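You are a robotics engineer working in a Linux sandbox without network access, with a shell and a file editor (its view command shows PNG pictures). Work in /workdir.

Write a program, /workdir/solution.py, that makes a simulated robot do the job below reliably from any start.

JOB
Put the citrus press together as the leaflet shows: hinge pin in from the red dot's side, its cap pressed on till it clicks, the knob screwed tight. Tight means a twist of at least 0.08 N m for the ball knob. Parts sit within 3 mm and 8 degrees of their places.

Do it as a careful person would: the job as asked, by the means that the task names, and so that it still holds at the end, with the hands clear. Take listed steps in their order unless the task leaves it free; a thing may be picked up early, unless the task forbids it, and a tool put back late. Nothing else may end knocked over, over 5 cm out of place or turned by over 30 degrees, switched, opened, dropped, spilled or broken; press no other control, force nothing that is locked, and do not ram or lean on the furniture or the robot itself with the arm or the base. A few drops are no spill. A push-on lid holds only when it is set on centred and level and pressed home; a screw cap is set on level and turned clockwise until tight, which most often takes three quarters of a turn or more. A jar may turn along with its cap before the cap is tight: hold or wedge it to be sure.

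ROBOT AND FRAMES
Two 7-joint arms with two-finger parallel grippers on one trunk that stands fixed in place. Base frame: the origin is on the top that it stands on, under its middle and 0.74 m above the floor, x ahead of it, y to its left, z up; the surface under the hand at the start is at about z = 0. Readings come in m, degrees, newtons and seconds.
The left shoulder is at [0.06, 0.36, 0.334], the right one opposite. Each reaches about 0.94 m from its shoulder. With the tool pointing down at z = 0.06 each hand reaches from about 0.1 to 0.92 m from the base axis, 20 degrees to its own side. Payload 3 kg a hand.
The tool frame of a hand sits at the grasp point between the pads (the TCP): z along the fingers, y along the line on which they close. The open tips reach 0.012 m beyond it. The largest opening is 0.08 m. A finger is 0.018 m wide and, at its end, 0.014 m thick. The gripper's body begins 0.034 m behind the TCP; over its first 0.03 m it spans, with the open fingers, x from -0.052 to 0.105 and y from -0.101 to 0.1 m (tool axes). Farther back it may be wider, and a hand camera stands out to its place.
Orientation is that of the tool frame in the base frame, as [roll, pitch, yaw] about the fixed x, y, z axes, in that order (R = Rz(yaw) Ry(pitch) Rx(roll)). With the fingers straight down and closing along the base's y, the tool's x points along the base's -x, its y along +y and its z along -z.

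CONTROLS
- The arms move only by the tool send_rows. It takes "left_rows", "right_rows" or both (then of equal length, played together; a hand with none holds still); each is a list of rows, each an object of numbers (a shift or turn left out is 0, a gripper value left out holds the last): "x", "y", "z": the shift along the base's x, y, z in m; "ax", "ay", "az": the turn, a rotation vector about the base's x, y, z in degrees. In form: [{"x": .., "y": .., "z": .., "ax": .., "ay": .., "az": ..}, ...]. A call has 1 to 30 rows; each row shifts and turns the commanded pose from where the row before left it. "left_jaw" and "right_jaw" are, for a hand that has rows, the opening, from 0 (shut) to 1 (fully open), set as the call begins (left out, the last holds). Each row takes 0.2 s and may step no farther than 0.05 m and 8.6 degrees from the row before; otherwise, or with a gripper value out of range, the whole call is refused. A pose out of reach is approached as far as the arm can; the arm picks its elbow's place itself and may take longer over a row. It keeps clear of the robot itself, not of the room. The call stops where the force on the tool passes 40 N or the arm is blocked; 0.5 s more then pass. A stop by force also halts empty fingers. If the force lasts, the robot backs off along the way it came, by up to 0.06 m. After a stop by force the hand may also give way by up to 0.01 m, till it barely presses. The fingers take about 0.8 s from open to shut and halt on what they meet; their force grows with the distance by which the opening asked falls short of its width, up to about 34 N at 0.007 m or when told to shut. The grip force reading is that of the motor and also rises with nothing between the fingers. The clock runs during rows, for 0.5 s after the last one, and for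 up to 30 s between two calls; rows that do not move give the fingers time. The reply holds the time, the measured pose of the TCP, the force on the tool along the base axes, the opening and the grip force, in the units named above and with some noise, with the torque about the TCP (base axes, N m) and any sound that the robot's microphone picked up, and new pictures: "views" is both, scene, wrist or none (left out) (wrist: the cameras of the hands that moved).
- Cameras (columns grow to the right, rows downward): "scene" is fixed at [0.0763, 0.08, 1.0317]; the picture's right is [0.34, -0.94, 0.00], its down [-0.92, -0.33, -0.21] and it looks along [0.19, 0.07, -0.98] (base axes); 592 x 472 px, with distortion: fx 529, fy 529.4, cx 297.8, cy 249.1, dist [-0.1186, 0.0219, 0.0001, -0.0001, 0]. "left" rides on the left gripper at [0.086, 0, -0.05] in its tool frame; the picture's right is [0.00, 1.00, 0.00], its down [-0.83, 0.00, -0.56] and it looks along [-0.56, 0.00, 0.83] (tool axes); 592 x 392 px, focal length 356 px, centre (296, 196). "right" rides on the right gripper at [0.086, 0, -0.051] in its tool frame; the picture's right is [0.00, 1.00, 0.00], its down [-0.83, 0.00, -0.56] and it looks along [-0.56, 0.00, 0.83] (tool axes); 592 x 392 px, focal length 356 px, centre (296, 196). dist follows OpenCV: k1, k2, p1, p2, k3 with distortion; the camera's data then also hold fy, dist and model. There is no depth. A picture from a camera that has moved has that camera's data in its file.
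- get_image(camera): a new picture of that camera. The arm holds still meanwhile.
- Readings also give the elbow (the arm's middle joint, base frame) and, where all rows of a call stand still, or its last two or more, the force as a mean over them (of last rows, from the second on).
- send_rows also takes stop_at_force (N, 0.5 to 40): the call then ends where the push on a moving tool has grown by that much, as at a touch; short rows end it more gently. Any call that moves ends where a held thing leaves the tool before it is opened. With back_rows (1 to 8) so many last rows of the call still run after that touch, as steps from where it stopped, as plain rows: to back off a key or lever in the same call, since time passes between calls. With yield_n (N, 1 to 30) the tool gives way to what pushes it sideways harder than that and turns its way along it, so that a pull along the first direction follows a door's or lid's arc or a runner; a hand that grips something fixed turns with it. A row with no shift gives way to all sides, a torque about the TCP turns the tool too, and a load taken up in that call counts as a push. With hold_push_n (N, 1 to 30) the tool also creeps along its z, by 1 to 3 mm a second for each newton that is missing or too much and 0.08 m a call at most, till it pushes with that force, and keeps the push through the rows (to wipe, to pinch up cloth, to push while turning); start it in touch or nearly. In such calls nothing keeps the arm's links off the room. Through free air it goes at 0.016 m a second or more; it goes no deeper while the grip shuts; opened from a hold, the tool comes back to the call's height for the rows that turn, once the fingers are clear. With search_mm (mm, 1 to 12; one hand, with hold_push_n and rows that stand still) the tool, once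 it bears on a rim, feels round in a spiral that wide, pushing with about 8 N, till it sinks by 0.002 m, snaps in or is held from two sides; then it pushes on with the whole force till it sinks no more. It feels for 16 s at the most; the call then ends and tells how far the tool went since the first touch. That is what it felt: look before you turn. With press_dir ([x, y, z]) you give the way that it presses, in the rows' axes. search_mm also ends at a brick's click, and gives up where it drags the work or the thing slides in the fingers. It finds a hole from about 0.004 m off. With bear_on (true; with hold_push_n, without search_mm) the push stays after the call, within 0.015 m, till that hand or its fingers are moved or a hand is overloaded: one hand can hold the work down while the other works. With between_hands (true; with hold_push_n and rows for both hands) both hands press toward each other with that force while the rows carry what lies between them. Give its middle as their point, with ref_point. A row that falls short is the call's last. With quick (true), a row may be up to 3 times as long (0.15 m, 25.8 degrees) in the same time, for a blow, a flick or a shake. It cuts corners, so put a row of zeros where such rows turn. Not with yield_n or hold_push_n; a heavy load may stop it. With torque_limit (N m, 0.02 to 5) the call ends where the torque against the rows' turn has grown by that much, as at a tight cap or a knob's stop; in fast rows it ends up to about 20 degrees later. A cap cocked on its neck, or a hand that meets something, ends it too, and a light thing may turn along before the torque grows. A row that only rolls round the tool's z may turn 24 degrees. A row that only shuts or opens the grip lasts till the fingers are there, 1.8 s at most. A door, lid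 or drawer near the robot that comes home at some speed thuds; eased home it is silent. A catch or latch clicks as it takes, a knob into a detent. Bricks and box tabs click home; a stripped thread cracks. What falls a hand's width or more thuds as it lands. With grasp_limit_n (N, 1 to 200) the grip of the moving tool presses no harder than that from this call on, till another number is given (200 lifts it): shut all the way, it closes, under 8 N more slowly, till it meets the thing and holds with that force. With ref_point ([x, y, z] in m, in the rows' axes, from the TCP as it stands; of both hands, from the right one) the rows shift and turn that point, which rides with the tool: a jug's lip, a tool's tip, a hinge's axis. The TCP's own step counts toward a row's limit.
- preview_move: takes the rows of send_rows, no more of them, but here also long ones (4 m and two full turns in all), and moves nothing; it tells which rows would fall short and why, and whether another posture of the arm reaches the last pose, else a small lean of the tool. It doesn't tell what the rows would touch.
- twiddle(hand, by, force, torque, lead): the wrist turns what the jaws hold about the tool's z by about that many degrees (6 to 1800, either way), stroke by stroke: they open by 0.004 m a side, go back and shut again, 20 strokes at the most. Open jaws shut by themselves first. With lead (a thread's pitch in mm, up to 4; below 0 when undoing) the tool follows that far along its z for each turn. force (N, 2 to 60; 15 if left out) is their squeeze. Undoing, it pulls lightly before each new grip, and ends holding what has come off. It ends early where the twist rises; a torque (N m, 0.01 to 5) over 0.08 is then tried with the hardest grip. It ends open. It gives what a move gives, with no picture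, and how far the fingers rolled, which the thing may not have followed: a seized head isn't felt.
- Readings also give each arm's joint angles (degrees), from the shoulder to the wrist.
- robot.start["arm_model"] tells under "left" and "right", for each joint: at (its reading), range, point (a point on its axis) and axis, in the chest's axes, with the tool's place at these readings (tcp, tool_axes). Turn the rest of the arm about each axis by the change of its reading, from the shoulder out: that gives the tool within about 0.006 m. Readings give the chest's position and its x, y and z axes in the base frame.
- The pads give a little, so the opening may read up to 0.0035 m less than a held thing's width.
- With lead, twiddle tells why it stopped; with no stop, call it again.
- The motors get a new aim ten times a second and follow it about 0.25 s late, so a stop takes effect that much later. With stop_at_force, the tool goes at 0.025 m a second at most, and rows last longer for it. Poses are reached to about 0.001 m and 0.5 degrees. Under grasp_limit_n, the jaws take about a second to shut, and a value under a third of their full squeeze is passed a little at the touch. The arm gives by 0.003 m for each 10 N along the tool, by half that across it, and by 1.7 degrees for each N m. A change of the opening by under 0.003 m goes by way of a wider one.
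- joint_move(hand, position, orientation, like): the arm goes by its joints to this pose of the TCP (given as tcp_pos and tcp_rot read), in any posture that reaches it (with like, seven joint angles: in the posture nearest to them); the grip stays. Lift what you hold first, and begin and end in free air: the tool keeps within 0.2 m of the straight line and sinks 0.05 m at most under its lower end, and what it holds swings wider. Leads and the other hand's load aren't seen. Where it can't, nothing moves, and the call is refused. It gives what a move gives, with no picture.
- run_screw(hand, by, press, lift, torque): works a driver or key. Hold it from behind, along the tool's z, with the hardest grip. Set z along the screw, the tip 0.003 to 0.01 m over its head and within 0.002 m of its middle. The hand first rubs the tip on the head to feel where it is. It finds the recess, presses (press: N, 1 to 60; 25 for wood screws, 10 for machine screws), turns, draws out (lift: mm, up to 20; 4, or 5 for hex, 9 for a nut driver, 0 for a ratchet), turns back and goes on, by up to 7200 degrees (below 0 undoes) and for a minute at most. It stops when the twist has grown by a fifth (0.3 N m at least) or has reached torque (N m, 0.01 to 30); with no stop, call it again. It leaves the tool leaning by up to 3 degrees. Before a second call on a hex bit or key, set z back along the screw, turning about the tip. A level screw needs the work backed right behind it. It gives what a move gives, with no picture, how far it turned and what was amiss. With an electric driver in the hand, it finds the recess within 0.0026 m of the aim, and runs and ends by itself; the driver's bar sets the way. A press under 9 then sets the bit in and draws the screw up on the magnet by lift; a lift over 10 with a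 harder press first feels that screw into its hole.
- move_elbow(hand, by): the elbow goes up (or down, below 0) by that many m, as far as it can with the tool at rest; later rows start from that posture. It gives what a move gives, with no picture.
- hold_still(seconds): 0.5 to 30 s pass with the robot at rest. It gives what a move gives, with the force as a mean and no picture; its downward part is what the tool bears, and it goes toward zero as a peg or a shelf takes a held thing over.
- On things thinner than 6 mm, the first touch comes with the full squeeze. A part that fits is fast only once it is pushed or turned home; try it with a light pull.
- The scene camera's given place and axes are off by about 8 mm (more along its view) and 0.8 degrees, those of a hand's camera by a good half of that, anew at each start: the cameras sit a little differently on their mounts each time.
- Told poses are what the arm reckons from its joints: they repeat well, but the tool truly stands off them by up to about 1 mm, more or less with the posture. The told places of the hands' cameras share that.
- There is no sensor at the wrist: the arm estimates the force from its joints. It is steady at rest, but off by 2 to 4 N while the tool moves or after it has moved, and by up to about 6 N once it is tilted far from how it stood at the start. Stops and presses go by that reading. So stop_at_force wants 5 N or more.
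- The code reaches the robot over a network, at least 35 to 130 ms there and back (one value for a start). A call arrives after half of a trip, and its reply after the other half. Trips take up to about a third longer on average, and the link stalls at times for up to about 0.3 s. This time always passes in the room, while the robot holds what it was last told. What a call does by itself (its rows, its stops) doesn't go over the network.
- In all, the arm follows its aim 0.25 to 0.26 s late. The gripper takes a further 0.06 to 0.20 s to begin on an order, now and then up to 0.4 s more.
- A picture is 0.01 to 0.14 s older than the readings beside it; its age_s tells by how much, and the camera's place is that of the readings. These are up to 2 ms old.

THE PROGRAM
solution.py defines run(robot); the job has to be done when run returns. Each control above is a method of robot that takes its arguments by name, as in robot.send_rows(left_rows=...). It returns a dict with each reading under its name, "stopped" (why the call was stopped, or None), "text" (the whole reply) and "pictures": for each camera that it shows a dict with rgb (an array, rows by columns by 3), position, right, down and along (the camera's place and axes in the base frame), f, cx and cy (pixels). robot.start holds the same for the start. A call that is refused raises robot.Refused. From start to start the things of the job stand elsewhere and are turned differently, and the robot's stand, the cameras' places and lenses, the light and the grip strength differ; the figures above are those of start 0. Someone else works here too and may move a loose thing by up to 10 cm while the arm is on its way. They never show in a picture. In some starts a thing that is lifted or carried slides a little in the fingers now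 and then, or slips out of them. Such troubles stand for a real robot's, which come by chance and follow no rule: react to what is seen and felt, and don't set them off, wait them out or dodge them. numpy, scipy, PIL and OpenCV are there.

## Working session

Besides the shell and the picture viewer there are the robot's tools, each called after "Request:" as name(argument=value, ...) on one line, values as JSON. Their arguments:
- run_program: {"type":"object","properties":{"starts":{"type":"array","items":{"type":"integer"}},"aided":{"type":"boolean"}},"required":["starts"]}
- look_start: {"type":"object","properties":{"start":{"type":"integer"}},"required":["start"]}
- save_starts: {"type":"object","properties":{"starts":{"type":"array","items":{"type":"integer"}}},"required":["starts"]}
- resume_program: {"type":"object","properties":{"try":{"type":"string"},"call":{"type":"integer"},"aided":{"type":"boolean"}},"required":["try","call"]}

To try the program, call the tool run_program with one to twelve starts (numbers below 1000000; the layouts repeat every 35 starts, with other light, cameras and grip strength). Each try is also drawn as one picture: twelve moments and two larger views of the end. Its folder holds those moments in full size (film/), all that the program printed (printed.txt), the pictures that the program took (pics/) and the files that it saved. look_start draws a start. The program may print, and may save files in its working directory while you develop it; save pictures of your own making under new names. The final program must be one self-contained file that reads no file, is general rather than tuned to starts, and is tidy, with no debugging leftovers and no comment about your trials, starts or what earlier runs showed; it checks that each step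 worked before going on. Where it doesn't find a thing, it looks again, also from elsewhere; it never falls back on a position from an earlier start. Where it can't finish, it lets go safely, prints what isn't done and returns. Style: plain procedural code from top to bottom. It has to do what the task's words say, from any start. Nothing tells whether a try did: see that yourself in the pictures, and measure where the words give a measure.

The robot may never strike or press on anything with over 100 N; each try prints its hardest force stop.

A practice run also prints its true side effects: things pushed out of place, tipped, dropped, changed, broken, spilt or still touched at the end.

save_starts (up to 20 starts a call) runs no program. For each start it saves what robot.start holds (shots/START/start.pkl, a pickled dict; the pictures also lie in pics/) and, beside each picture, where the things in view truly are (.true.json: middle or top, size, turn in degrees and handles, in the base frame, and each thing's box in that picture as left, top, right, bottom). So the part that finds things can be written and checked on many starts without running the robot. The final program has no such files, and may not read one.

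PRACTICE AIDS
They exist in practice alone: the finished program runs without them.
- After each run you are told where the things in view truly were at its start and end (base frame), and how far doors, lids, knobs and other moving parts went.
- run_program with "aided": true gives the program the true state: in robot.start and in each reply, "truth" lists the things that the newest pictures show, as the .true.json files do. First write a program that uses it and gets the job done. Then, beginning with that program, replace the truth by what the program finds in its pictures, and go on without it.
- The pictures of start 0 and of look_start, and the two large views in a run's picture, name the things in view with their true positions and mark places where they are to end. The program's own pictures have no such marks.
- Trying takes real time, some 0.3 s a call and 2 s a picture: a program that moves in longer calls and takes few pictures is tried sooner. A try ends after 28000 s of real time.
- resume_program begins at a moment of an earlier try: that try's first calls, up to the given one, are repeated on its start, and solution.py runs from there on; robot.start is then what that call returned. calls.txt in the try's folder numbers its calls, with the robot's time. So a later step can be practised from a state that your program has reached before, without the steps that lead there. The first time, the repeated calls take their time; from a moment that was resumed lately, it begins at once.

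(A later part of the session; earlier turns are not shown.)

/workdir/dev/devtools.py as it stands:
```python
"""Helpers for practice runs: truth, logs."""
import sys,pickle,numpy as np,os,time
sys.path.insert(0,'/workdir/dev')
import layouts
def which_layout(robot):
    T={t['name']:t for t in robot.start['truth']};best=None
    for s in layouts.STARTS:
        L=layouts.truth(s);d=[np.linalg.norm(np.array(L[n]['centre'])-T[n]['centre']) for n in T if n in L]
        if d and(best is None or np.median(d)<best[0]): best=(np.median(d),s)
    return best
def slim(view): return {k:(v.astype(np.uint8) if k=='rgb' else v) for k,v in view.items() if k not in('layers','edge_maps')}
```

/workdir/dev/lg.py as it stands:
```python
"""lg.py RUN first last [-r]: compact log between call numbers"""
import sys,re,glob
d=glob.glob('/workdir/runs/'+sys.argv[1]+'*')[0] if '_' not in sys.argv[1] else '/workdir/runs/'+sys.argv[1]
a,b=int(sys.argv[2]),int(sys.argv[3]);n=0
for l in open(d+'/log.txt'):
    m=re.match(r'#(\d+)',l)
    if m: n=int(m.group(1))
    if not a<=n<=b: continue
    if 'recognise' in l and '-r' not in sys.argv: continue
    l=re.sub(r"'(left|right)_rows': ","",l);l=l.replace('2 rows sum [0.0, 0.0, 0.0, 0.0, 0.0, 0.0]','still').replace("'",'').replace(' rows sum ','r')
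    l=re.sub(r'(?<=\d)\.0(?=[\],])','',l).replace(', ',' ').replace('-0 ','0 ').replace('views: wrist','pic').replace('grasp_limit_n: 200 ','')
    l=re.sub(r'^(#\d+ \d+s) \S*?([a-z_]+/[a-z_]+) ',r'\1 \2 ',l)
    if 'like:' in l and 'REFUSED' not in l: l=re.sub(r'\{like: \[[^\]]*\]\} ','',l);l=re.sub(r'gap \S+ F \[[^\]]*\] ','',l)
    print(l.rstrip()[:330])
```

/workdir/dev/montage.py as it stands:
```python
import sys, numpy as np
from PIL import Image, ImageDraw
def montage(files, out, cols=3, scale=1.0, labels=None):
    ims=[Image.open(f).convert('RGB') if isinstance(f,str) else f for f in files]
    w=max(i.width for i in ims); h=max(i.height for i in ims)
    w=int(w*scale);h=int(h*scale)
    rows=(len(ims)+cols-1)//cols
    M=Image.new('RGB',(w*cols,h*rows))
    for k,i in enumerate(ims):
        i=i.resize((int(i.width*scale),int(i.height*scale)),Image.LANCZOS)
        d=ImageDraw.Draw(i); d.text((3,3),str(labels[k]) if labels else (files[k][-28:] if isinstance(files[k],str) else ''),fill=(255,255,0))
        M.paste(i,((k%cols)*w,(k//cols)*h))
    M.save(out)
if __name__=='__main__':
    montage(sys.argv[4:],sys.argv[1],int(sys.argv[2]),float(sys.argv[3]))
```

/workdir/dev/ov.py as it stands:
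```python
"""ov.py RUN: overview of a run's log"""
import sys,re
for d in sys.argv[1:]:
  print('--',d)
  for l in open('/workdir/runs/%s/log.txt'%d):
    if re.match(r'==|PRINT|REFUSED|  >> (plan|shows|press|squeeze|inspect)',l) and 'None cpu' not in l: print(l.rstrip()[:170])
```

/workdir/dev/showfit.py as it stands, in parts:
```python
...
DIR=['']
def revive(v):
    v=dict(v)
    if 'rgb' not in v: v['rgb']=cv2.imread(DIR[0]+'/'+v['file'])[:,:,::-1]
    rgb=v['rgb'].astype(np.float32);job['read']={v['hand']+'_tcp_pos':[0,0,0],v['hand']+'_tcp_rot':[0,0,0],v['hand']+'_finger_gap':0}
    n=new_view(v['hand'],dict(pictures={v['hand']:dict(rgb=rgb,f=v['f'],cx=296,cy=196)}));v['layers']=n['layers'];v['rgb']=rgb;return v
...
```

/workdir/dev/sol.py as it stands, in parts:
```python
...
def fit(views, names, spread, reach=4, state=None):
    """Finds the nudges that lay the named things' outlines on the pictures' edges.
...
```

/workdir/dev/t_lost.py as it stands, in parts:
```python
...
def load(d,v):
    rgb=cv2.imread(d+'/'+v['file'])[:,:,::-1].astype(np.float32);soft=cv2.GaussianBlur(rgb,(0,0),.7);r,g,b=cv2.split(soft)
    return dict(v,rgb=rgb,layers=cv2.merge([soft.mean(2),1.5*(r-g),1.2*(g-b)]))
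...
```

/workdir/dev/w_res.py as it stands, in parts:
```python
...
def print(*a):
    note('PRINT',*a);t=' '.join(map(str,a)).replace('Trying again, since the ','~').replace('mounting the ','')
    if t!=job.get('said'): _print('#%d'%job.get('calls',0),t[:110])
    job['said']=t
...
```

View /workdir/dev/m1.png

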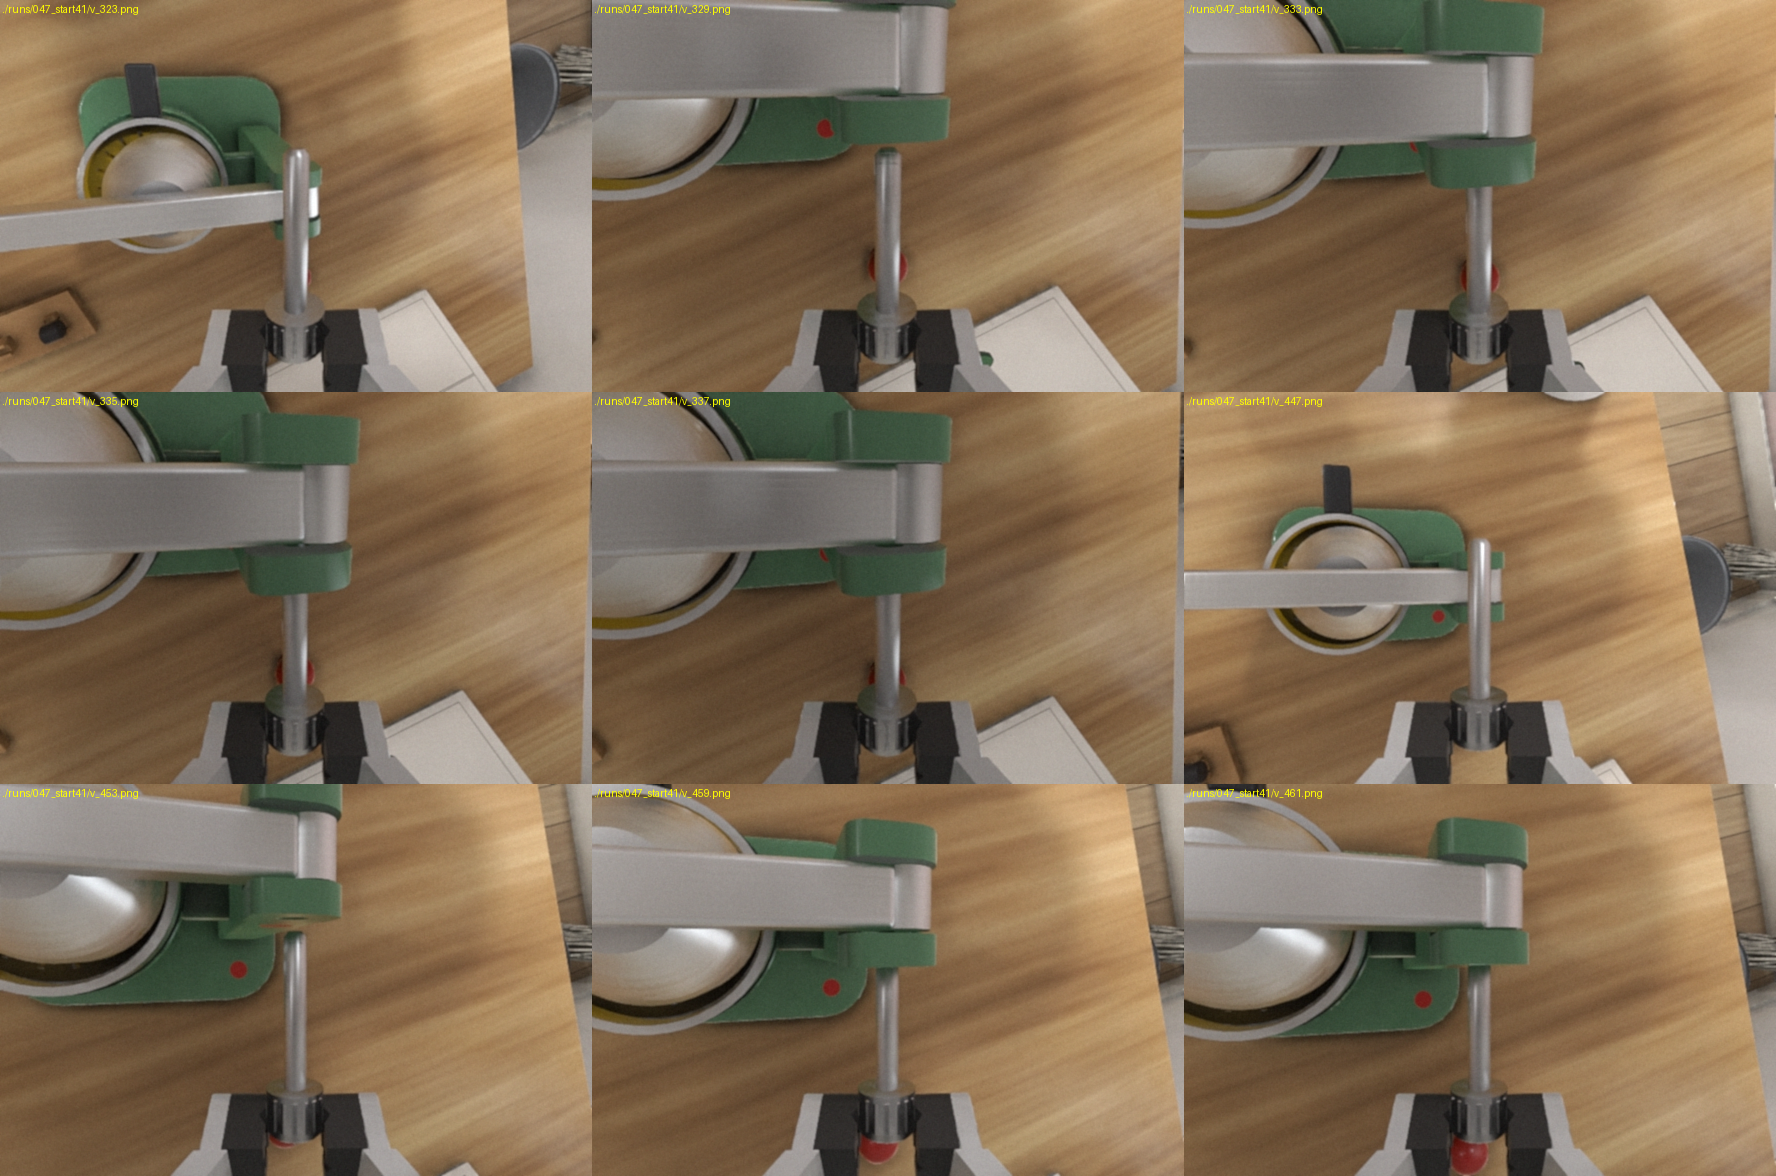

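```bash
cd /workdir/dev; python3 lg.py 047_start41 272 299 | cut -c1-250
```

```text
#272 568s swing/hop r -> [440.7 32.4 294.2] J [26 2 24 123 -20 55 -91]
#273 569s swing/hop r -> [432.3 150.3 242.1] J [51 19 5 106 -10 55 -102]
#274 570s swing/hop r -> [398.3 255.7 168.7] J [60 37 2 89 -2 54 -113]
#275 572s fetch/jaws r {still right_jaw: 0.45} -> [398.3 255.4 168.6] gap 36.3 F [2.1 -1 0.3]
#276 573s fetch/look r {still pic} -> [398.3 255.4 168.6] gap 36.3 F [2.2 -1 0.5]
   FIT83 locate {lever: [0.14 0.28 0 0 0 0.07] slack: [0 0 0.01 -0.01 0 0]} {lever: 0.76 points: 204.36}
#277 575s fetch/move r {3r[-17.8 1.3 -63.5 0.1 0 0.1]} -> [380.4 257.2 104.7] gap 36.3 F [2.2 -1.2 -0.3]
#278 576s fetch/look r {still pic} -> [380.4 256.9 104.6] gap 36.3 F [1.9 -0.7 -0.3]
   FIT84 locate {lever: [0.12 -0.01 0 0 0 -0.04] slack: [0 0 0.05 -0.02 0 0]} {lever: 0.66 points: 218.18}
#279 577s fetch/move r {2r[-0.1 -0.2 -30 -0.1 0 0]} -> [379.3 256.4 74.3] gap 36.3 F [0.5 0.1 2.3]
#280 579s fetch/feel r {7r[0.2 0.1 -24.8 0 -0.1 0.1] stop_at_force: 10} -> [380.4 256.5 50.2] gap 36.3 F [0.9 -0.7 -0.6]
#281 580s fetch/jaws r {still right_jaw: 0.0} -> [381.2 257.9 54] gap 15.5 F [1.8 -1.2 6.2]
#282 581s fetch/move r {2r[-0.1 0.1 9.9 -0.1 0 0]} -> [379.7 256.4 59.9] gap 15.5 F [0.2 0.1 -3]
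#283 582s fetch/move r {2r[0.1 0.1 45 0 0 -0.1]} -> [379.7 256.6 104.5] gap 15.5 F [1 -0.6 -2.9]
#284 583s look_at_load/look r {still pic} -> [379.8 256.7 105] gap 15.5 F [0.1 -1 -1.7]
   FIT85 check_grip {lever: [-0.07 -0.01 0.1 -0.02 -0.33 -0.06]} {lever: 0.28 points: 69.19}
   FIT86 check_grip {lever: [-1.13 0.11 2.75 0.14 -0.3 0.31]} {lever: 0.53 points: 128.86}
   FIT87 check_grip {lever: [-1.13 0.11 2.75 0.11 -0.32 0.31]} {lever: 0.52 points: 127.58}
#285 585s swing/glide r {6r[-15 70.4 109.4 10.8 3.9 -21.8]} -> [365.1 326.9 214.5] gap 15.5 F [1.6 -2.1 -0.5] J [62 38 4 83 5 50 -92]
#286 588s swing/glide r {9r[-40.7 -92 69.8 -11.9 -17.6 46.3]} -> [324.4 235.2 283.6] gap 15.5 F [0.7 -0.2 0.6] J [64 17 5 106 -13 51 -126]
#287 589s glide/hop r -> [324.4 235.4 283.6] J [84 17 -17 106 -5 51 -131]
#288 591s swing/glide r {9r[-35.4 -122.1 2.8 -10.3 4.3 42.9]} -> [288.6 113.4 286.6] gap 15.5 F [1.1 -1.4 -0.5] J [80 -2 -14 128 -6 52 -175]
#289 593s glide/hop r -> [288.8 113.2 286.4] J [99 -2 -33 128 -7 52 -175]
#290 594s swing/glide r {3r[-56.3 -14.1 -31.5 -0.4 5 6.5]} -> [231.8 98.9 254.8] gap 15.5 F [1 0 -0.4] J [100 -5 -31 136 -3 49 -180]
#291 595s look_at_load/look r {still pic} -> [232.1 98.9 254.8] gap 15.5 F [1.1 0.2 -0.3]
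   FIT88 check_grip {lever: [0.04 0.02 -0.01 -0.01 0.13 -0.02]} {lever: 0.56 points: 137.86}
   FIT89 check_grip {lever: [0.03 0.05 0.74 0.03 0.91 -0.04]} {lever: 0.58 points: 143.97}
   FIT90 check_grip {lever: [1.59 0.07 -0.57 0.03 -0.43 -0.07]} {lever: 0.66 points: 163.28}
   FIT91 check_stand {stand: [0.29 -0.73 0 0 0 -0.06] funnel: [-0.36 -0.12 -0.01 0.02 -0.02 -0.23] reamer: [-0.01 0.07 0 0 0 0]} {stand: 0.91 cup: 0 funnel: 0.9 reamer: 0.8 points: 236.55}
#292 597s mount/move r {1r[0.2 -0.9 -17.5 0.7 -0.1 -0.1]} -> [232.5 97.6 237.5] gap 15.5 F [1.2 -0.3 -0.4]
#293 598s look_at_load/look r {still pic} -> [232.5 97.7 237.8] gap 15.5 F [1.8 -0.6 -0.5]
   FIT92 check_grip {lever: [0 0 0.01 0 -0.01 -0]} {lever: 0.67 points: 166.45}
   FIT93 check_grip {lever: [0 0.02 0.03 0.02 0 -0.01]} {lever: 0.67 points: 166.39}
   FIT94 check_grip {lever: [0 0.02 0.03 0.02 0 -0.01]} {lever: 0.67 points: 166.39}
   FIT95 check_stand {stand: [0.06 0.07 0 0 0 -0.01] funnel: [-0.36 -0.22 -0.01 0.02 -0.02 -0.06] reamer: [0.06 -0.02 0 0 -0.01 0]} {stand: 0.88 cup: 0 funnel: 0.88 reamer: 0.74 points: 266.85}
#294 600s lower_in/move r {3r[0.1 0.2 -61.1 -0.1 0 0.1]} -> [232.6 98.6 176.2] gap 15.5 F [0.2 -0.6 -1]
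#295 600s look_at_load/look r {still pic} -> [232.6 98.6 176.6] gap 15.5 F [0.2 -0.5 -0.9]
   FIT96 check_grip {lever: [-0.01 0 0.05 0 0.06 -0.01]} {lever: 0.72 points: 177.68}
   FIT97 check_grip {lever: [-0.03 0.02 0.11 0.01 0.08 -0.03]} {lever: 0.73 points: 177.31}
   FIT98 check_grip {lever: [-0.03 0.02 0.11 0.01 0.08 -0.03]} {lever: 0.73 points: 177.32}
   FIT99 check_stand {stand: [0.01 0.2 0 0 0 -0.06] funnel: [-0.38 0.1 0 -0.04 -0.02 -0.13] reamer: [0.2 0.11 0 0 0 -0]} {stand: 0.82 cup: 0 funnel: 0.85 reamer: 0.75 points: 400.92}
#296 603s lower_in/feel r {6r[0.1 0.3 -16.8 -0.1 0 -0.1] stop_at_force: 10} -> [233.3 98.5 161.1] gap 15.5 F [-0.3 -2.5 4.3]
#297 605s let_go/jaws r {still right_jaw: 0.35625} -> [233.2 98.4 161] gap 28.6 F [-0.7 -1.6 2.8]
#298 608s back_out/move r {10r[-0.7 0.5 94 -0.4 0 -0.2]} -> [232.1 99.3 254.4] gap 28.6 F [-0.3 -1 -0.7]
#299 608s mount/look r {still pic} -> [232 99.2 254] gap 28.6 F [-0.6 -0.7 -0.1]
   FIT100 check_stand {stand: [0.35 -0.44 0 0 0 0.16] funnel: [-0.26 -0.21 -0.01 0.02 -0.01 -0.13] reamer: [0.07 0.04 0 0 0 -0] lever: [0.55 -0.28 -0.01 0.15 0.13 0.57]} {stand: 0.84 cup: 0 funnel: 0.91 reamer: 0.75 lever: 0.61 points: 620.24}
  >> inspect lever True [[0.6 -0.3 -0] [0.2 0.1 0.6]] cpu 0
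== advance pin checkpoint 299
```

```bash
cd /workdir/dev; python3 showfit.py 047_start41 1 84 86 90 97 99 100
```

```text
(no output)
```

View /workdir/dev/m1.png

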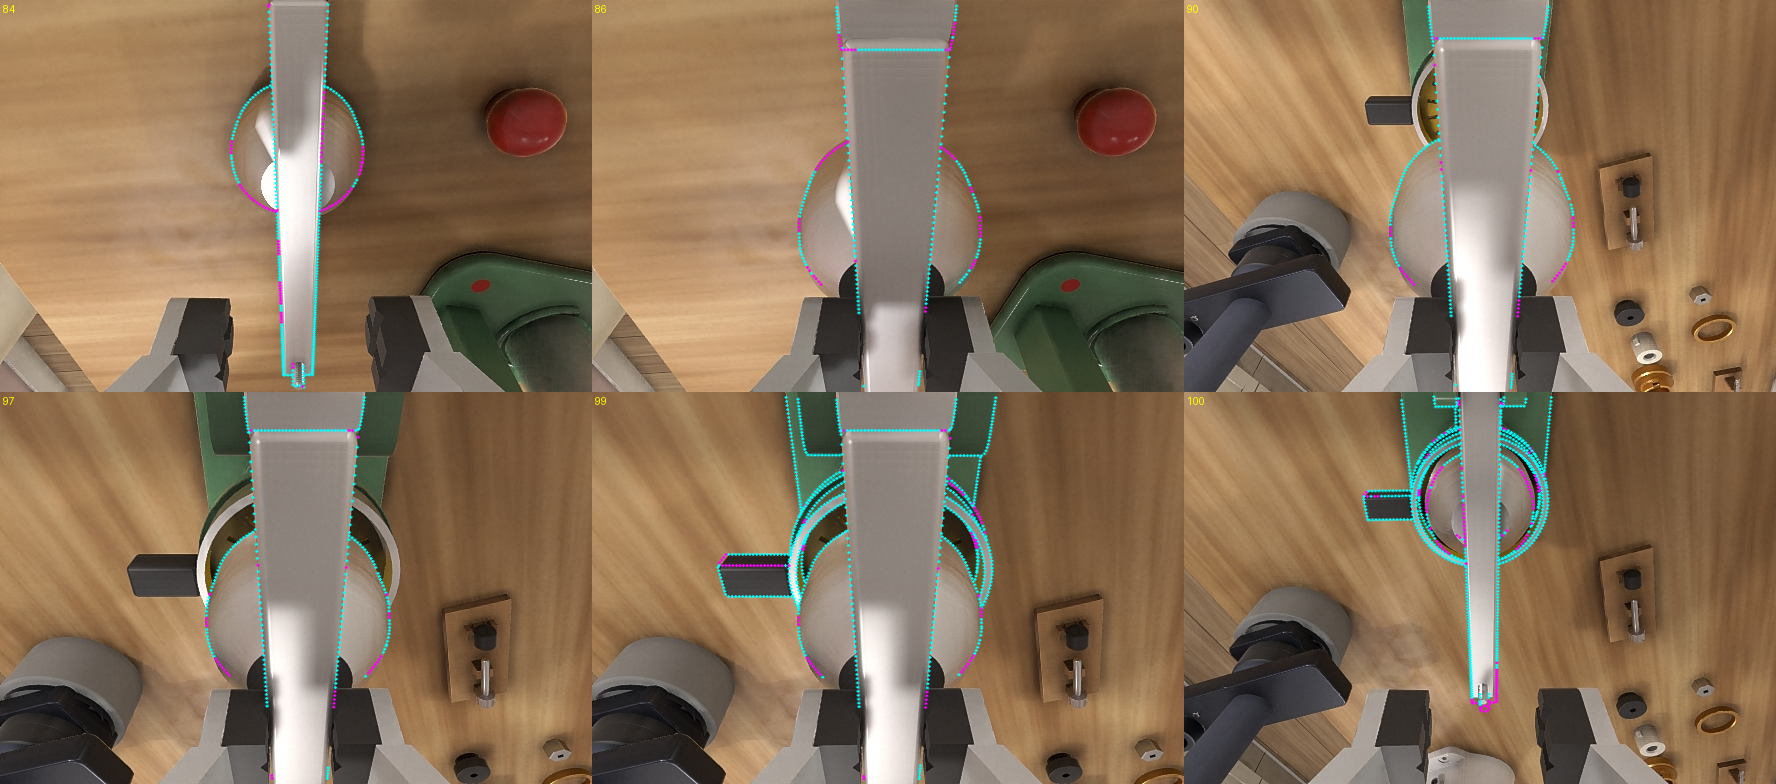

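```bash
cd /workdir/dev; cat > t_lev.py <<'E'
"""profile of the lever's fit along its length in the views where it is mounted"""
import sys,pickle,re
import sol,showfit
from sol import *
for run in sys.argv[1:]:
    d='/workdir/runs/'+run;showfit.DIR[0]=d;F=pickle.load(open(d+'/fits.pkl','rb'));n=0
    for i,(views,names,spread,w,s0,(st,seen)) in enumerate(F):
        if 'lever' not in names or 'stand' not in names or 'pin' in names: continue
        n+=1
        if n>5: break
        V=[showfit.revive(v) for v in views];res=[]
        for y in (-6,-4,-2,0,2,4,6):
            s=dict(st);s['lever']=np.array([0,y,0,0,0,0.])
            sp=dict(spread);sp['lever']=(1.5,6,0.5,0.7,0.7,1)
            a,b=fit(V,['lever'],{'lever':sp['lever'],**{k:np.zeros(6) for k in ()}},3,s) if 0 else fit(V,names,sp,3,s)
            res.append((round(a['lever'][1],1),round(b['lever'],2)))
        print(run,i,V[0]['file'],'old %.1f %.2f'%(st['lever'][1],seen['lever']),sorted(set(res),key=lambda r:-r[1])[:4],flush=True)
E
(python3 t_lev.py 047_start{41,39,35,32,36} > o1.txt 2>&1 &  python3 t_lev.py 047_start{38,40,42,43,44,45} > o2.txt 2>&1; wait); cat o1.txt o2.txt | sed 's/np.float64//g; s/[()]//g'; python3 showfit.py 047_start41 3 100:190,0,400,330
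```

```text
Traceback most recent call last:
  File "/workdir/dev/t_lev.py", line 17, in <module>
    printrun,i,V[0]['file'],'old %.1f %.2f'%st['lever'][1],seen['lever'],sortedsetres,key=lambda r:-r[1][:4],flush=True
                                              ~~^^^^^^^^^
KeyError: 'lever'
```

View /workdir/dev/m1.png

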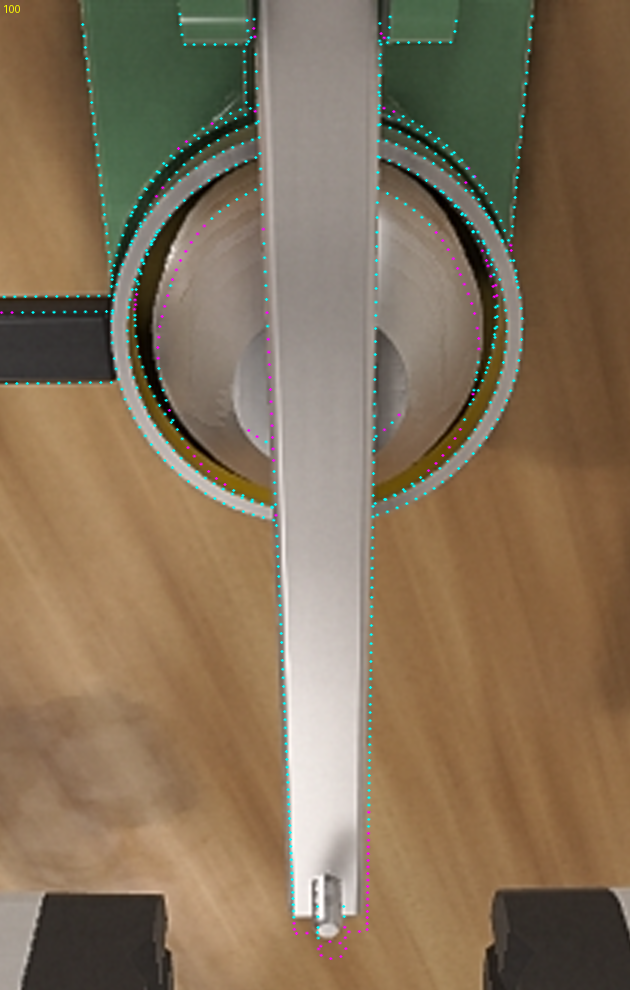

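```bash
cd /workdir/dev; sed -i "s/if 'lever' not in names or 'stand' not in names or 'pin' in names: continue/if 'lever' not in spread or 'stand' not in names or 'pin' in names: continue/" t_lev.py
(python3 t_lev.py 047_start{41,39,35,32,36} > o1.txt 2>&1 &  python3 t_lev.py 047_start{38,40,42,43,44,45} > o2.txt 2>&1; wait); cat o1.txt o2.txt | sed 's/np.float64//g; s/[()]//g'
```

```text
047_start41 100 v_299.png old -0.3 0.61 [4.6, 0.78, 4.6, 0.77, -0.3, 0.61, -3.4, 0.57]
047_start41 109 v_323.png old -0.2 0.58 [4.1, 0.7, -3.2, 0.63, -2.2, 0.62, -4.9, 0.61]
047_start41 113 v_325.png old -0.2 0.60 [4.0, 0.64, -5.9, 0.6, -4.4, 0.6, -0.1, 0.59]
047_start41 117 v_327.png old -0.0 0.65 [4.8, 0.8, 4.8, 0.79, -5.4, 0.65, -3.8, 0.63]
047_start41 121 v_329.png old 0.0 0.55 [4.8, 0.73, 3.9, 0.6, -0.2, 0.56, -6.1, 0.54]
047_start39 89 v_229.png old 3.7 0.88 [4.0, 0.88, -4.7, 0.77, -5.7, 0.76, -3.1, 0.73]
047_start39 90 v_231.png old 0.1 0.65 [4.6, 0.78, -1.3, 0.67, -2.7, 0.66, 0.0, 0.65]
047_start39 99 v_253.png old 1.0 0.47 [4.6, 0.52, 2.2, 0.47, -4.0, 0.43, -1.0, 0.41]
047_start39 103 v_255.png old 0.5 0.59 [4.5, 0.71, 4.5, 0.7, 1.2, 0.59, -1.4, 0.49]
047_start39 107 v_257.png old 0.8 0.39 [3.4, 0.65, 2.7, 0.59, 1.6, 0.38, 1.3, 0.38]
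```

```bash
cd /workdir/dev; ls -la ../runs/047_start{32,35,36,38}/fits.pkl; grep -n "fits.pkl" -B8 -A3 w_common.py | head -50; for s in 32 35 36 38 39 40 41 42 43 44 45; do echo "-- $s"; python3 - <<E
import re
L=open('/workdir/runs/047_start$s/log.txt').read().split('\n')
k=[i for i,l in enumerate(L) if 'inspect lever' in l][0]
j=max(i for i in range(k) if 'lower_in/feel' in L[i])
p=max(i for i in range(k) if 'plan_next lever' in L[i])
print(L[p][:80])
for i in range(p,j):
    if 'fetch/jaws' in L[i] and '0.0}' in L[i] or 'fetch/feel' in L[i]: print('   ',L[i].split('->')[1][:70])
for l in L[j:j+2]: print('   ',re.sub(r'\{.*\}','',l)[:150])
print(L[k][:100])
E
done
```

```text
-rw-r--r-- 1 agent agent 504619 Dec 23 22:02 ../runs/047_start32/fits.pkl
-rw-r--r-- 1 agent agent 871067 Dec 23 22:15 ../runs/047_start35/fits.pkl
-rw-r--r-- 1 agent agent 549581 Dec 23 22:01 ../runs/047_start36/fits.pkl
-rw-r--r-- 1 agent agent 465743 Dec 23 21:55 ../runs/047_start38/fits.pkl
36-    job.clear();job.update(pickle.load(open(path,'rb')),robot=robot,read=robot.start)
37-    for k,v in dict(shunned={h:[] for h in SIDE},holder=None,heard='',trail={h:[] for h in SIDE},checked=job['mounted'][1:],fast=['cap'],attempts=0,misses=0,fallen={},rounds=dict.fromkeys(PLACE,0),chance=np.random.default_rng(0)).items(): job.setdefault(k,v)
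38-    if 'sent' not in job: job['sent']={h:tcp(h) for h in SIDE}
39-def guarded(robot,body):
40-    t0=time.time()
41-    try: body(robot)
42-    except Exception as e:
43-        tb=traceback.extract_tb(e.__traceback__);print('FAILED',repr(e),' < '.join('%s:%d'%(f.name,f.lineno) for f in tb[::-1][:7]))
44:    open('log.txt','w').write('\n'.join(LOG)+'\n');pickle.dump(FITS,open('fits.pkl','wb'));print('real %.0f s, cpu %.0f s'%(time.time()-t0,time.process_time()))
-- 32
  >> plan_next lever right mounts=True cost=4.2 tilt=0 cpu 0
     [153.1, 149.9, 50.4] gap 35.7 F [1.9, 0.0, -1.2] 
     [153.2, 150.2, 52.9] gap 15.8 F [1.4, -1.7, 8.2] 
    #343 707s mount/lower_in/feel r  -> [313.0, 123.8, 159.1] gap 15.8 F [0.1, -0.4, -2.5] 
    #344 708s mount/let_go/jaws r  -> [313.0, 123.8, 159.1] gap 28.8 F [0.9, -0.3, -1.0] 
  >> inspect lever True [[0.3, 0.1, -0.0], [0.2, -0.3, 0.1]] cpu 0
-- 35
  >> plan_next lever right mounts=True cost=7.4 tilt=30 cpu 0
     [271.8, 333.3, 51.5] gap 35.6 F [-0.3, -0.7, -2.9] 
     [272.7, 334.0, 55.2] gap 15.5 F [0.8, 0.1, 3.1] 
    #206 424s mount/lower_in/feel r  -> [374.5, 121.2, 168.2] gap 15.3 F [-0.7, -0.5, 1.5] 
    #207 425s mount/let_go/jaws r  -> [374.3, 121.6, 167.4] gap 28.1 F [0.2, 0.1, -1.7] 
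  >> inspect lever True [[0.4, 0.0, 0.1], [-0.1, 0.1, -0.0]] cpu 1
-- 36
  >> plan_next lever right mounts=True cost=6.5 tilt=30 cpu 0
     [276.2, 404.3, 50.9] gap 36.0 F [-1.3, 0.3, -0.2] 
     [276.3, 405.0, 54.6] gap 15.7 F [-2.2, 0.6, 3.6] 
    #305 637s mount/lower_in/feel r  -> [374.5, 189.2, 160.8] gap 15.7 F [0.1, 0.2, -0.1] 
    #306 638s mount/let_go/jaws r  -> [373.9, 189.2, 160.7] gap 28.7 F [-1.5, -0.8, 0.9] 
  >> inspect lever True [[-0.4, 1.2, 0.0], [0.0, -0.1, -0.4]] cpu 0
-- 38
  >> plan_next lever left mounts=True cost=2.5 tilt=30 cpu 0
     [398.1, 462.3, 52.4] gap 35.9 F [-0.7, -0.5, -1.1] 
     [398.8, 461.6, 54.1] gap 16.0 F [-1.2, -1.8, 4.6] 
    #213 430s mount/lower_in/feel l  -> [339.3, 273.3, 160.7] gap 16.0 F [-0.2, -0.3, 1.6] 
    #214 431s mount/let_go/jaws l  -> [339.2, 273.3, 160.7] gap 28.9 F [0.0, -1.4, 0.6] 
  >> inspect lever True [[-0.1, 1.0, 0.1], [0.1, -0.1, 0.1]] cpu 1
-- 39
  >> plan_next lever left mounts=True cost=4.8 tilt=45 cpu 0
     [170.8, 609.3, 51.7] gap 36.0 F [-0.4, 2.9, 1.2] 
     [171.8, 610.7, 54.9] gap 15.6 F [-0.7, 4.7, 12.5] 
    #226 458s mount/lower_in/feel l  -> [336.3, 500.1, 165.7] gap 15.6 F [-1.4, -0.5, 5.6] 
    #227 460s mount/let_go/jaws l  -> [336.4, 500.0, 165.6] gap 28.5 F [-1.2, 0.6, 1.5] 
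  >> inspect lever True [[0.4, 0.1, -0.1], [0.1, -0.0, 0.3]] cpu 1
-- 40
  >> plan_next lever right mounts=True cost=3.3 tilt=30 cpu 0
     [303.4, 334.9, 51.9] gap 36.0 F [-3.0, -3.2, -1.2] 
     [304.8, 336.0, 55.4] gap 15.6 F [-2.6, -0.9, 3.5] 
    #413 897s mount/lower_in/feel r  -> [235.7, 107.3, 166.3] gap 15.4 F [-0.7, -1.3, -2.1] 
    #414 898s mount/let_go/jaws r  -> [235.7, 107.3, 166.3] gap 28.3 F [-0.9, -1.6, -1.4] 
  >> inspect lever True [[-0.3, 1.2, 0.0], [-0.0, -0.1, -0.1]] cpu 0
-- 41
  >> plan_next lever right mounts=True cost=3.7 tilt=0 cpu 0
     [380.4, 256.5, 50.2] gap 36.3 F [0.9, -0.7, -0.6] 
     [381.2, 257.9, 54.0] gap 15.5 F [1.8, -1.2, 6.2] 
    #296 603s mount/lower_in/feel r  -> [233.3, 98.5, 161.1] gap 15.5 F [-0.3, -2.5, 4.3] 
    #297 605s mount/let_go/jaws r  -> [233.2, 98.4, 161.0] gap 28.6 F [-0.7, -1.6, 2.8] 
  >> inspect lever True [[0.6, -0.3, -0.0], [0.2, 0.1, 0.6]] cpu 0
-- 42
  >> plan_next lever right mounts=True cost=4.5 tilt=15 cpu 0
     [316.1, 237.0, 51.2] gap 35.6 F [-2.2, -1.0, 1.4] 
     [316.1, 237.7, 53.7] gap 15.7 F [-2.0, 1.1, 3.9] 
    #318 621s mount/lower_in/feel r  -> [347.6, 81.8, 160.5] gap 15.8 F [-1.6, 0.2, 1.8] 
    #319 622s mount/let_go/jaws r  -> [347.6, 81.6, 160.8] gap 28.8 F [-2.4, -0.2, 0.5] 
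  >> inspect lever True [[0.3, 1.2, 0.1], [0.3, -0.1, 0.2]] cpu 1
-- 43
  >> plan_next lever right mounts=True cost=4.0 tilt=15 cpu 0
     [325.4, 214.0, 51.4] gap 36.0 F [-2.2, 2.0, 0.5] 
     [325.9, 214.4, 53.4] gap 15.8 F [-1.5, 0.9, 4.5] 
    #235 498s mount/lower_in/feel r  -> [209.2, 82.3, 160.6] gap 15.8 F [-0.8, 1.6, -1.9] 
    #236 499s mount/let_go/jaws r  -> [209.2, 82.3, 160.6] gap 28.8 F [-1.0, 1.9, -0.1] 
  >> inspect lever True [[0.0, 0.8, 0.1], [0.1, -0.2, -0.1]] cpu 1
-- 44
  >> plan_next lever left mounts=True cost=4.8 tilt=0 cpu 0
     [448.3, 295.3, 49.8] gap 36.6 F [-0.9, -0.3, 0.6] 
     [449.4, 295.3, 52.4] gap 15.5 F [0.5, 0.6, 7.7] 
    #170 364s mount/lower_in/feel l  -> [404.8, 145.9, 158.6] gap 15.5 F [-1.2, -1.2, 1.7] 
    #171 365s mount/let_go/jaws l  -> [404.6, 146.0, 157.2] gap 28.7 F [-1.0, -2.1, 1.6] 
  >> inspect lever True [[0.3, 0.8, -0.0], [0.3, -0.2, 0.0]] cpu 0
-- 45
  >> plan_next lever right mounts=True cost=4.5 tilt=0 cpu 0
     [419.8, 308.9, 50.5] gap 35.7 F [1.8, 1.2, 2.4] 
     [419.9, 309.8, 54.0] gap 15.8 F [-0.8, 2.1, 4.5] 
    #221 442s mount/lower_in/feel r  -> [330.6, 95.1, 160.1] gap 15.8 F [2.2, 1.6, 0.7] 
    #222 443s mount/let_go/jaws r  -> [330.6, 95.2, 160.2] gap 28.8 F [1.4, 1.3, 1.9] 
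  >> inspect lever True [[-0.1, 0.3, 0.0], [0.2, 0.2, 0.3]] cpu 1
```

```bash
cd /workdir/dev; python3 t_lev.py 047_start32 047_start38 2>&1 | tail -12| sed 's/np.float64//g; s/[()]//g'; python3 - <<'E'
import pickle
F=pickle.load(open('/workdir/runs/047_start32/fits.pkl','rb'));print(len(F));print([(i,f[1]) for i,f in enumerate(F) if 'lever' in f[2]][:12])
E
python3 ov.py 047_start35 | sed -n '10,70p'
```

```text
189
[(80, ['lever']), (81, ['lever']), (82, ['lever']), (83, ['lever']), (84, ['lever']), (85, ['lever']), (86, ['lever']), (87, ['lever']), (88, ['lever']), (89, ['lever']), (90, ['lever']), (91, ['lever'])]
== advance reamer checkpoint 128
  >> plan_next reamer left mounts=True cost=1.5 tilt=0 cpu 2
  >> inspect reamer True [[-0.0, 0.1, 0.0], [-0.0, 0.0, -0.0]] cpu 1
== advance lever checkpoint 161
  >> plan_next lever left mounts=True cost=3.5 tilt=15 cpu 0
PRINT Trying again, since the lever is not where it was.
== advance lever checkpoint 171
  >> plan_next lever right mounts=True cost=7.4 tilt=30 cpu 0
  >> inspect lever True [[0.4, 0.0, 0.1], [-0.1, 0.1, -0.0]] cpu 1
== advance pin checkpoint 209
  >> plan_next pin left mounts=True cost=4.4 tilt=15 cpu 1
  >> inspect pin True [[0.9, -0.0, 0.0], [-0.0, 0.0, -0.0]] cpu 1
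== advance cap checkpoint 258
  >> plan_next cap right mounts=False cost=6.0 tilt=0 cpu 15
== advance cap checkpoint 287
PRINT Trying again, since the cap is not where it was.
== advance cap checkpoint 295
== advance cap checkpoint 310
  >> plan_next cap right mounts=True cost=6.0 tilt=15 cpu 3
  >> press_together True snap cpu 0
  >> inspect cap True [[0.2, -0.0, -0.0], [0.0, -0.0, 0.0]] cpu 2
== advance knob checkpoint 364
  >> plan_next knob left mounts=True cost=1.4 tilt=0 cpu 1
  >> inspect knob False False cpu 4
PRINT Trying again, since the knob is not in its place.
== advance knob checkpoint 412
  >> inspect knob False False cpu 3
== advance knob checkpoint 438
  >> plan_clearing [301.0, 174.0, -0.0, -30.0] cpu 2
== advance knob checkpoint 454
  >> plan_rescue width 27 tool [0.5, -0.01, -0.87] cpu 2
  >> plan_next knob left mounts=False cost=26.8 tilt=74 cpu 2
PRINT Trying again, since the fingers met something over the knob.
== advance knob checkpoint 467
== advance knob checkpoint 480
  >> plan_next knob right mounts=False cost=2.7 tilt=-15 cpu 7
== advance knob checkpoint 504
  >> plan_next knob right mounts=True cost=2.7 tilt=0 cpu 1
  >> inspect knob False False cpu 4
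PRINT Trying again, since the knob is not in its place.
== advance knob checkpoint 564
  >> inspect knob False False cpu 3
== advance knob checkpoint 599
  >> plan_rescue width 27 tool [0.41, 0.28, -0.87] cpu 2
  >> plan_next knob left mounts=False cost=9.9 tilt=50 cpu 2
== advance knob checkpoint 617
  >> plan_put knob left mounts=False cost=0.0 tilt=lean 21 cost 5.6 cpu 0
PRINT Trying again, since the left hand was stopped: stopped in row 12 (left hand): the held thing left the tool; the commanded pose is now the measured one.
== advance knob checkpoint 619
== advance knob checkpoint 634
  >> plan_rescue width 27 tool [-0.49, -0.09, -0.87] cpu 1
  >> plan_next knob right mounts=False cost=5.2 tilt=39 cpu 1
== advance knob checkpoint 652
  >> plan_put knob right mounts=False cost=0.0 tilt=lean 1 cost 2.6 cpu 0
== advance knob checkpoint 661
== advance knob checkpoint 677
  >> plan_next knob left mounts=True cost=4.3 tilt=0 cpu 1
  >> inspect knob False False cpu 3
PRINT Trying again, since the knob is not in its place.
== advance knob checkpoint 723
  >> inspect knob False False cpu 3
```

```bash
cd /workdir/dev; sed -n 1,35p w_common.py | cut -c1-260; python3 - <<'E'
import pickle
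F=pickle.load(open('/workdir/runs/047_start32/fits.pkl','rb'));print([(i,f[1],list(f[2])) for i,f in enumerate(F) if 'lever' in f[2] and len(f[1])>1][:3])
E
python3 t_lev.py 047_start32; echo rc $?
```

```text
import sys; sys.path.insert(0,'/workdir/dev')
import devtools,offline,pickle,time,traceback
LOG=[];FITS=[]
def note(*a):
    LOG.append(' '.join(str(x) for x in a))
def r1(v,n=1): return np.round(np.array(v,float),n).tolist()
_call=call
def call(control,**a):
    hand=a.get('hand') or ('left' if 'left_rows' in a else 'right');both='left_rows' in a and 'right_rows' in a
    short={k:(v if 'rows' not in k else '%d rows sum %s'%(len(v),r1(np.array([list(r.values()) for r in v]).sum(0)*[1e3,1e3,1e3,1,1,1]))) for k,v in a.items() if k not in('hand','orientation','position')}
    if 'like' in short: short['like']=r1(short['like'],0)
    who='/'.join(f.name for f in traceback.extract_stack()[-5:-1] if f.name not in('send','run','<module>'))
    try: r=_call(control,**a)
    except Trouble as e:
        note('REFUSED',who,hand,short,'from',r1(reading(hand,'joint angles'),0));raise
    job['calls']=job.get('calls',0)+1
    extra=[l for l in r['text'].split('\n') if any(w in l.lower() for w in('sound','heard','click','thud','crack','stopp','short','felt','twid','roll','stroke'))]
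    note('#%d %.0fs'%(job['calls'],r['t']),who,hand[0],short,'->',r1(tcp(hand)[:3,3]),'gap',r1(gap(hand)),'F',r1(reading(hand,'ft_force')),*(['J',r1(reading(hand,'joint angles'),0)] if control=='joint_move' or 'glide' in who else []),*(['R',r1(tcp('right')[:3,
    return r
_new_view=new_view
def new_view(hand,reply):
    v=_new_view(hand,reply);v['file']='v_%d.png'%job.get('calls',0);cv2.imwrite(v['file'],v['rgb'][:,:,::-1].astype(np.uint8));return v
def slim(v): return {k:x for k,x in v.items() if k not in('layers','edge_maps','colours','rgb')}
devtools.slim=slim
_fit=fit
def fit(views,names,spread,reach=4,state=None):
    widths=reach;r=_fit(views,names,spread,widths,state)
    note('   FIT%d'%len(FITS),traceback.extract_stack()[-2].name,{k:r1(v,2) for k,v in r[0].items() if not k.startswith('slack ') and abs(v).max()>.005},{k:round(float(v),2) for k,v in r[1].items()})
    FITS.append(([slim(v) for v in views],names,spread,widths,state,r));return r
def use_truth(robot):
    d,s=devtools.which_layout(robot);offline.setup(s)
    job['at']=dict(offline.job['at']);job['clutter']=offline.job['clutter'];job['table']=offline.job['table'];return s
def checkpoint(tag):
    pickle.dump({k:v for k,v in job.items() if k not in('robot','read')},open('cp_%s.pkl'%tag,'wb'));print('checkpoint',tag,'call',job.get('calls'))
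def restore(robot,path):
[(111, ['stand', 'cup', 'funnel', 'reamer', 'lever', 'pin', 'cap', 'knob'], ['slack 0', 'stand', 'cup', 'funnel', 'reamer', 'lever']), (120, ['stand', 'cup', 'funnel', 'reamer', 'lever', 'pin', 'cap', 'knob'], ['slack 0', 'stand', 'cup', 'funnel', 'reamer', 'lever']), (124, ['stand', 'cup', 'funnel', 'reamer', 'lever', 'pin', 'cap', 'knob'], ['slack 0', 'stand', 'cup', 'funnel', 'reamer', 'lever'])]
rc 0
```

```bash
cd /workdir/dev; python3 lg.py 047_start35 176 209 | cut -c1-250 | grep -v "swing/"
```

```text
#183 390s fetch/jaws r {still right_jaw: 0.45} -> [297.7 293 167.4] gap 35.6 F [1.5 -0.5 -2.5]
#184 391s fetch/look r {still pic} -> [297.8 293 167.4] gap 35.6 F [1.7 -0.5 -2.4]
   FIT66 locate {lever: [-0.16 -0.32 0 0 0 -0.2] slack: [-0.01 0 0.01 0 0 -0]} {lever: 0.74 points: 218.04}
#185 393s fetch/move r {4r[-25.7 40 -61.2 0 0 -0.2]} -> [271.7 332.9 106.8] gap 35.6 F [-1.3 1.7 -2.4]
#186 394s fetch/look r {still pic} -> [271.7 332.7 106.6] gap 35.6 F [-1.1 1.9 -2.7]
   FIT67 locate {lever: [-0.22 0.49 0 0 0 -0.11] slack: [0.03 0 -0.06 0 -0.01 0]} {lever: 0.75 points: 207.72}
#187 395s fetch/move r {2r[-0.4 0.3 -30 -0.1 0 -0.2]} -> [271.2 332.7 76.9] gap 35.6 F [-0.7 0.4 -2.6]
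#188 397s fetch/feel r {7r[0.1 0.1 -25 0 0 0.1] stop_at_force: 10} -> [271.8 333.3 51.5] gap 35.6 F [-0.3 -0.7 -2.9]
#189 398s fetch/jaws r {still right_jaw: 0.0} -> [272.7 334 55.2] gap 15.5 F [0.8 0.1 3.1]
#190 400s fetch/move r {3r[-0.1 0 10 0 0 0.1]} -> [271.3 332.9 61.2] gap 15.5 F [0.4 1.3 -3.8]
#191 400s fetch/move r {2r[0 0 45.2 -0.1 0 0]} -> [270.9 333.1 106.3] gap 15.5 F [1.4 0.6 -3.1]
#192 402s look_at_load/look r {still pic} -> [271 333.4 106.4] gap 15.5 F [1.4 0.6 -2.8]
   FIT68 check_grip {lever: [0.04 0.02 -0.03 -0.08 0.34 0.21]} {lever: 0.28 points: 72.02}
   FIT69 check_grip {lever: [0.58 0.02 3.69 -0.22 0.72 0.61]} {lever: 0.6 points: 153.14}
   FIT70 check_grip {lever: [-5.1 0.06 2.09 0.01 -14.6 -0.07]} {lever: 0.39 points: 89.16}
#199 411s look_at_load/look r {still pic} -> [372.3 124.7 256.5] gap 15.5 F [-1.4 0.7 -4.1]
   FIT71 check_grip {lever: [0.1 0 0.08 0 0.04 -0.03]} {lever: 0.53 points: 137.32}
   FIT72 check_grip {lever: [1.22 0.13 2.08 -0.06 -2.06 0.14]} {lever: 0.61 points: 158.91}
   FIT73 check_grip {lever: [0.28 0 0.29 -0.09 -0.26 -0.08]} {lever: 0.55 points: 142.1}
   FIT74 check_stand {stand: [-0.34 0.25 0 0 0 0.15] funnel: [-0.12 -0.04 0 0.01 0 -0.42] reamer: [0.04 0.22 0 0 0 0]} {stand: 0.72 cup: 0 funnel: 0.69 reamer: 0.65 points: 170.82}
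#200 413s mount/move r {1r[2.1 -3.9 -16.2 1.3 0.6 0.8]} -> [375 120.3 240.6] gap 15.5 F [-0.1 1.6 -3.4]
#201 414s look_at_load/look r {still pic} -> [374.9 120.2 240.7] gap 15.5 F [-0.2 1.6 -3.4]
   FIT75 check_grip {lever: [0 0.01 0.01 0.01 -0.01 -0.01]} {lever: 0.62 points: 159.46}
   FIT76 check_grip {lever: [0.05 0.07 0.05 0.08 -0.07 -0.03]} {lever: 0.61 points: 158.73}
   FIT77 check_grip {lever: [-1 0.07 0.36 0.05 0.77 -0.08]} {lever: 0.6 points: 151.99}
   FIT78 check_stand {stand: [0 0.03 0 0 0 0.08] funnel: [-0.03 -0.13 0 0.02 0.01 -0.47] reamer: [-0.02 0.4 0 0 0 0]} {stand: 0.75 cup: 0 funnel: 0.64 reamer: 0.66 points: 207.28}
#202 416s lower_in/move r {3r[-0.1 0.1 -61.2 0.1 0 0]} -> [375.2 120.9 179.5] gap 15.5 F [0 1.8 -2.7]
#203 418s look_at_load/look r {still pic} -> [374.4 120.3 179.7] gap 15.3 F [-0.4 1.7 -2.8]
   FIT79 check_grip {lever: [0.17 0 0.19 0.01 0.5 0]} {lever: 0.34 points: 87.15}
   FIT80 check_grip {lever: [-3.31 -0.01 4.05 0.11 2.56 -0.22]} {lever: 0.66 points: 168.57}
   FIT81 check_grip {lever: [-3.31 -0.01 4.04 0.11 2.56 -0.22]} {lever: 0.66 points: 168.08}
   FIT82 check_stand {stand: [0.05 -0.02 0 0 0 -0.04] funnel: [0.04 -0.12 0.02 0.04 0.03 -0.25] reamer: [-0.15 0.54 0 0 0 0]} {stand: 0.65 cup: 0 funnel: 0.76 reamer: 0.58 points: 391.92}
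#204 420s lower_in/move r {3r[-0.5 0.6 4.9 -2.2 -1.4 -0.4]} -> [374.1 120.9 184.9] gap 15.3 F [1 0.8 -4]
#205 421s look_at_load/look r {still pic} -> [374 120.9 184.6] gap 15.3 F [0.8 0.6 -4.2]
   FIT83 check_grip {lever: [-0.03 0 0.02 0 0.01 0]} {lever: 0.65 points: 165.13}
   FIT84 check_grip {lever: [-1.1 -0.06 -2.07 0.09 1.92 -0.22]} {lever: 0.67 points: 165.95}
   FIT85 check_grip {lever: [-0.17 0.02 0.05 0.01 0.15 -0.01]} {lever: 0.66 points: 167.68}
   FIT86 check_stand {stand: [0 -0.02 0 0 0 -0.03] funnel: [0.07 -0.17 0.02 0.05 0.02 -0.36] reamer: [-0.13 0.53 0 0 0 -0]} {stand: 0.72 cup: 0 funnel: 0.81 reamer: 0.6 points: 393.66}
#206 424s lower_in/feel r {6r[0.1 0.1 -17.1 0 0.1 0] stop_at_force: 10} -> [374.5 121.2 168.2] gap 15.3 F [-0.7 -0.5 1.5]
#207 425s let_go/jaws r {still right_jaw: 0.35374999999999995} -> [374.3 121.6 167.4] gap 28.1 F [0.2 0.1 -1.7]
#208 428s back_out/move r {11r[-1.7 3.1 89.2 0.9 0.8 -0.4]} -> [372.2 124.2 256.3] gap 28.1 F [-0.6 0.3 -1.9]
#209 429s mount/look r {still pic} -> [372.2 124.3 256.2] gap 28.1 F [-0.8 0.1 -1.9]
   FIT87 check_stand {stand: [-0.18 0.85 0 0 0 0] funnel: [-0.02 -0.23 -0.01 0 0.01 0.07] reamer: [-0.04 0.63 0 0 0 0] lever: [0.41 0.01 0.06 -0.08 0.05 -0.03]} {stand: 0.61 cup: 0 funnel: 0.8 reamer: 0.78 lever: 0.62 points: 601.63}
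  >> inspect lever True [[0.4 0 0.1] [-0.1 0.1 -0]] cpu 1
== advance pin checkpoint 209
```

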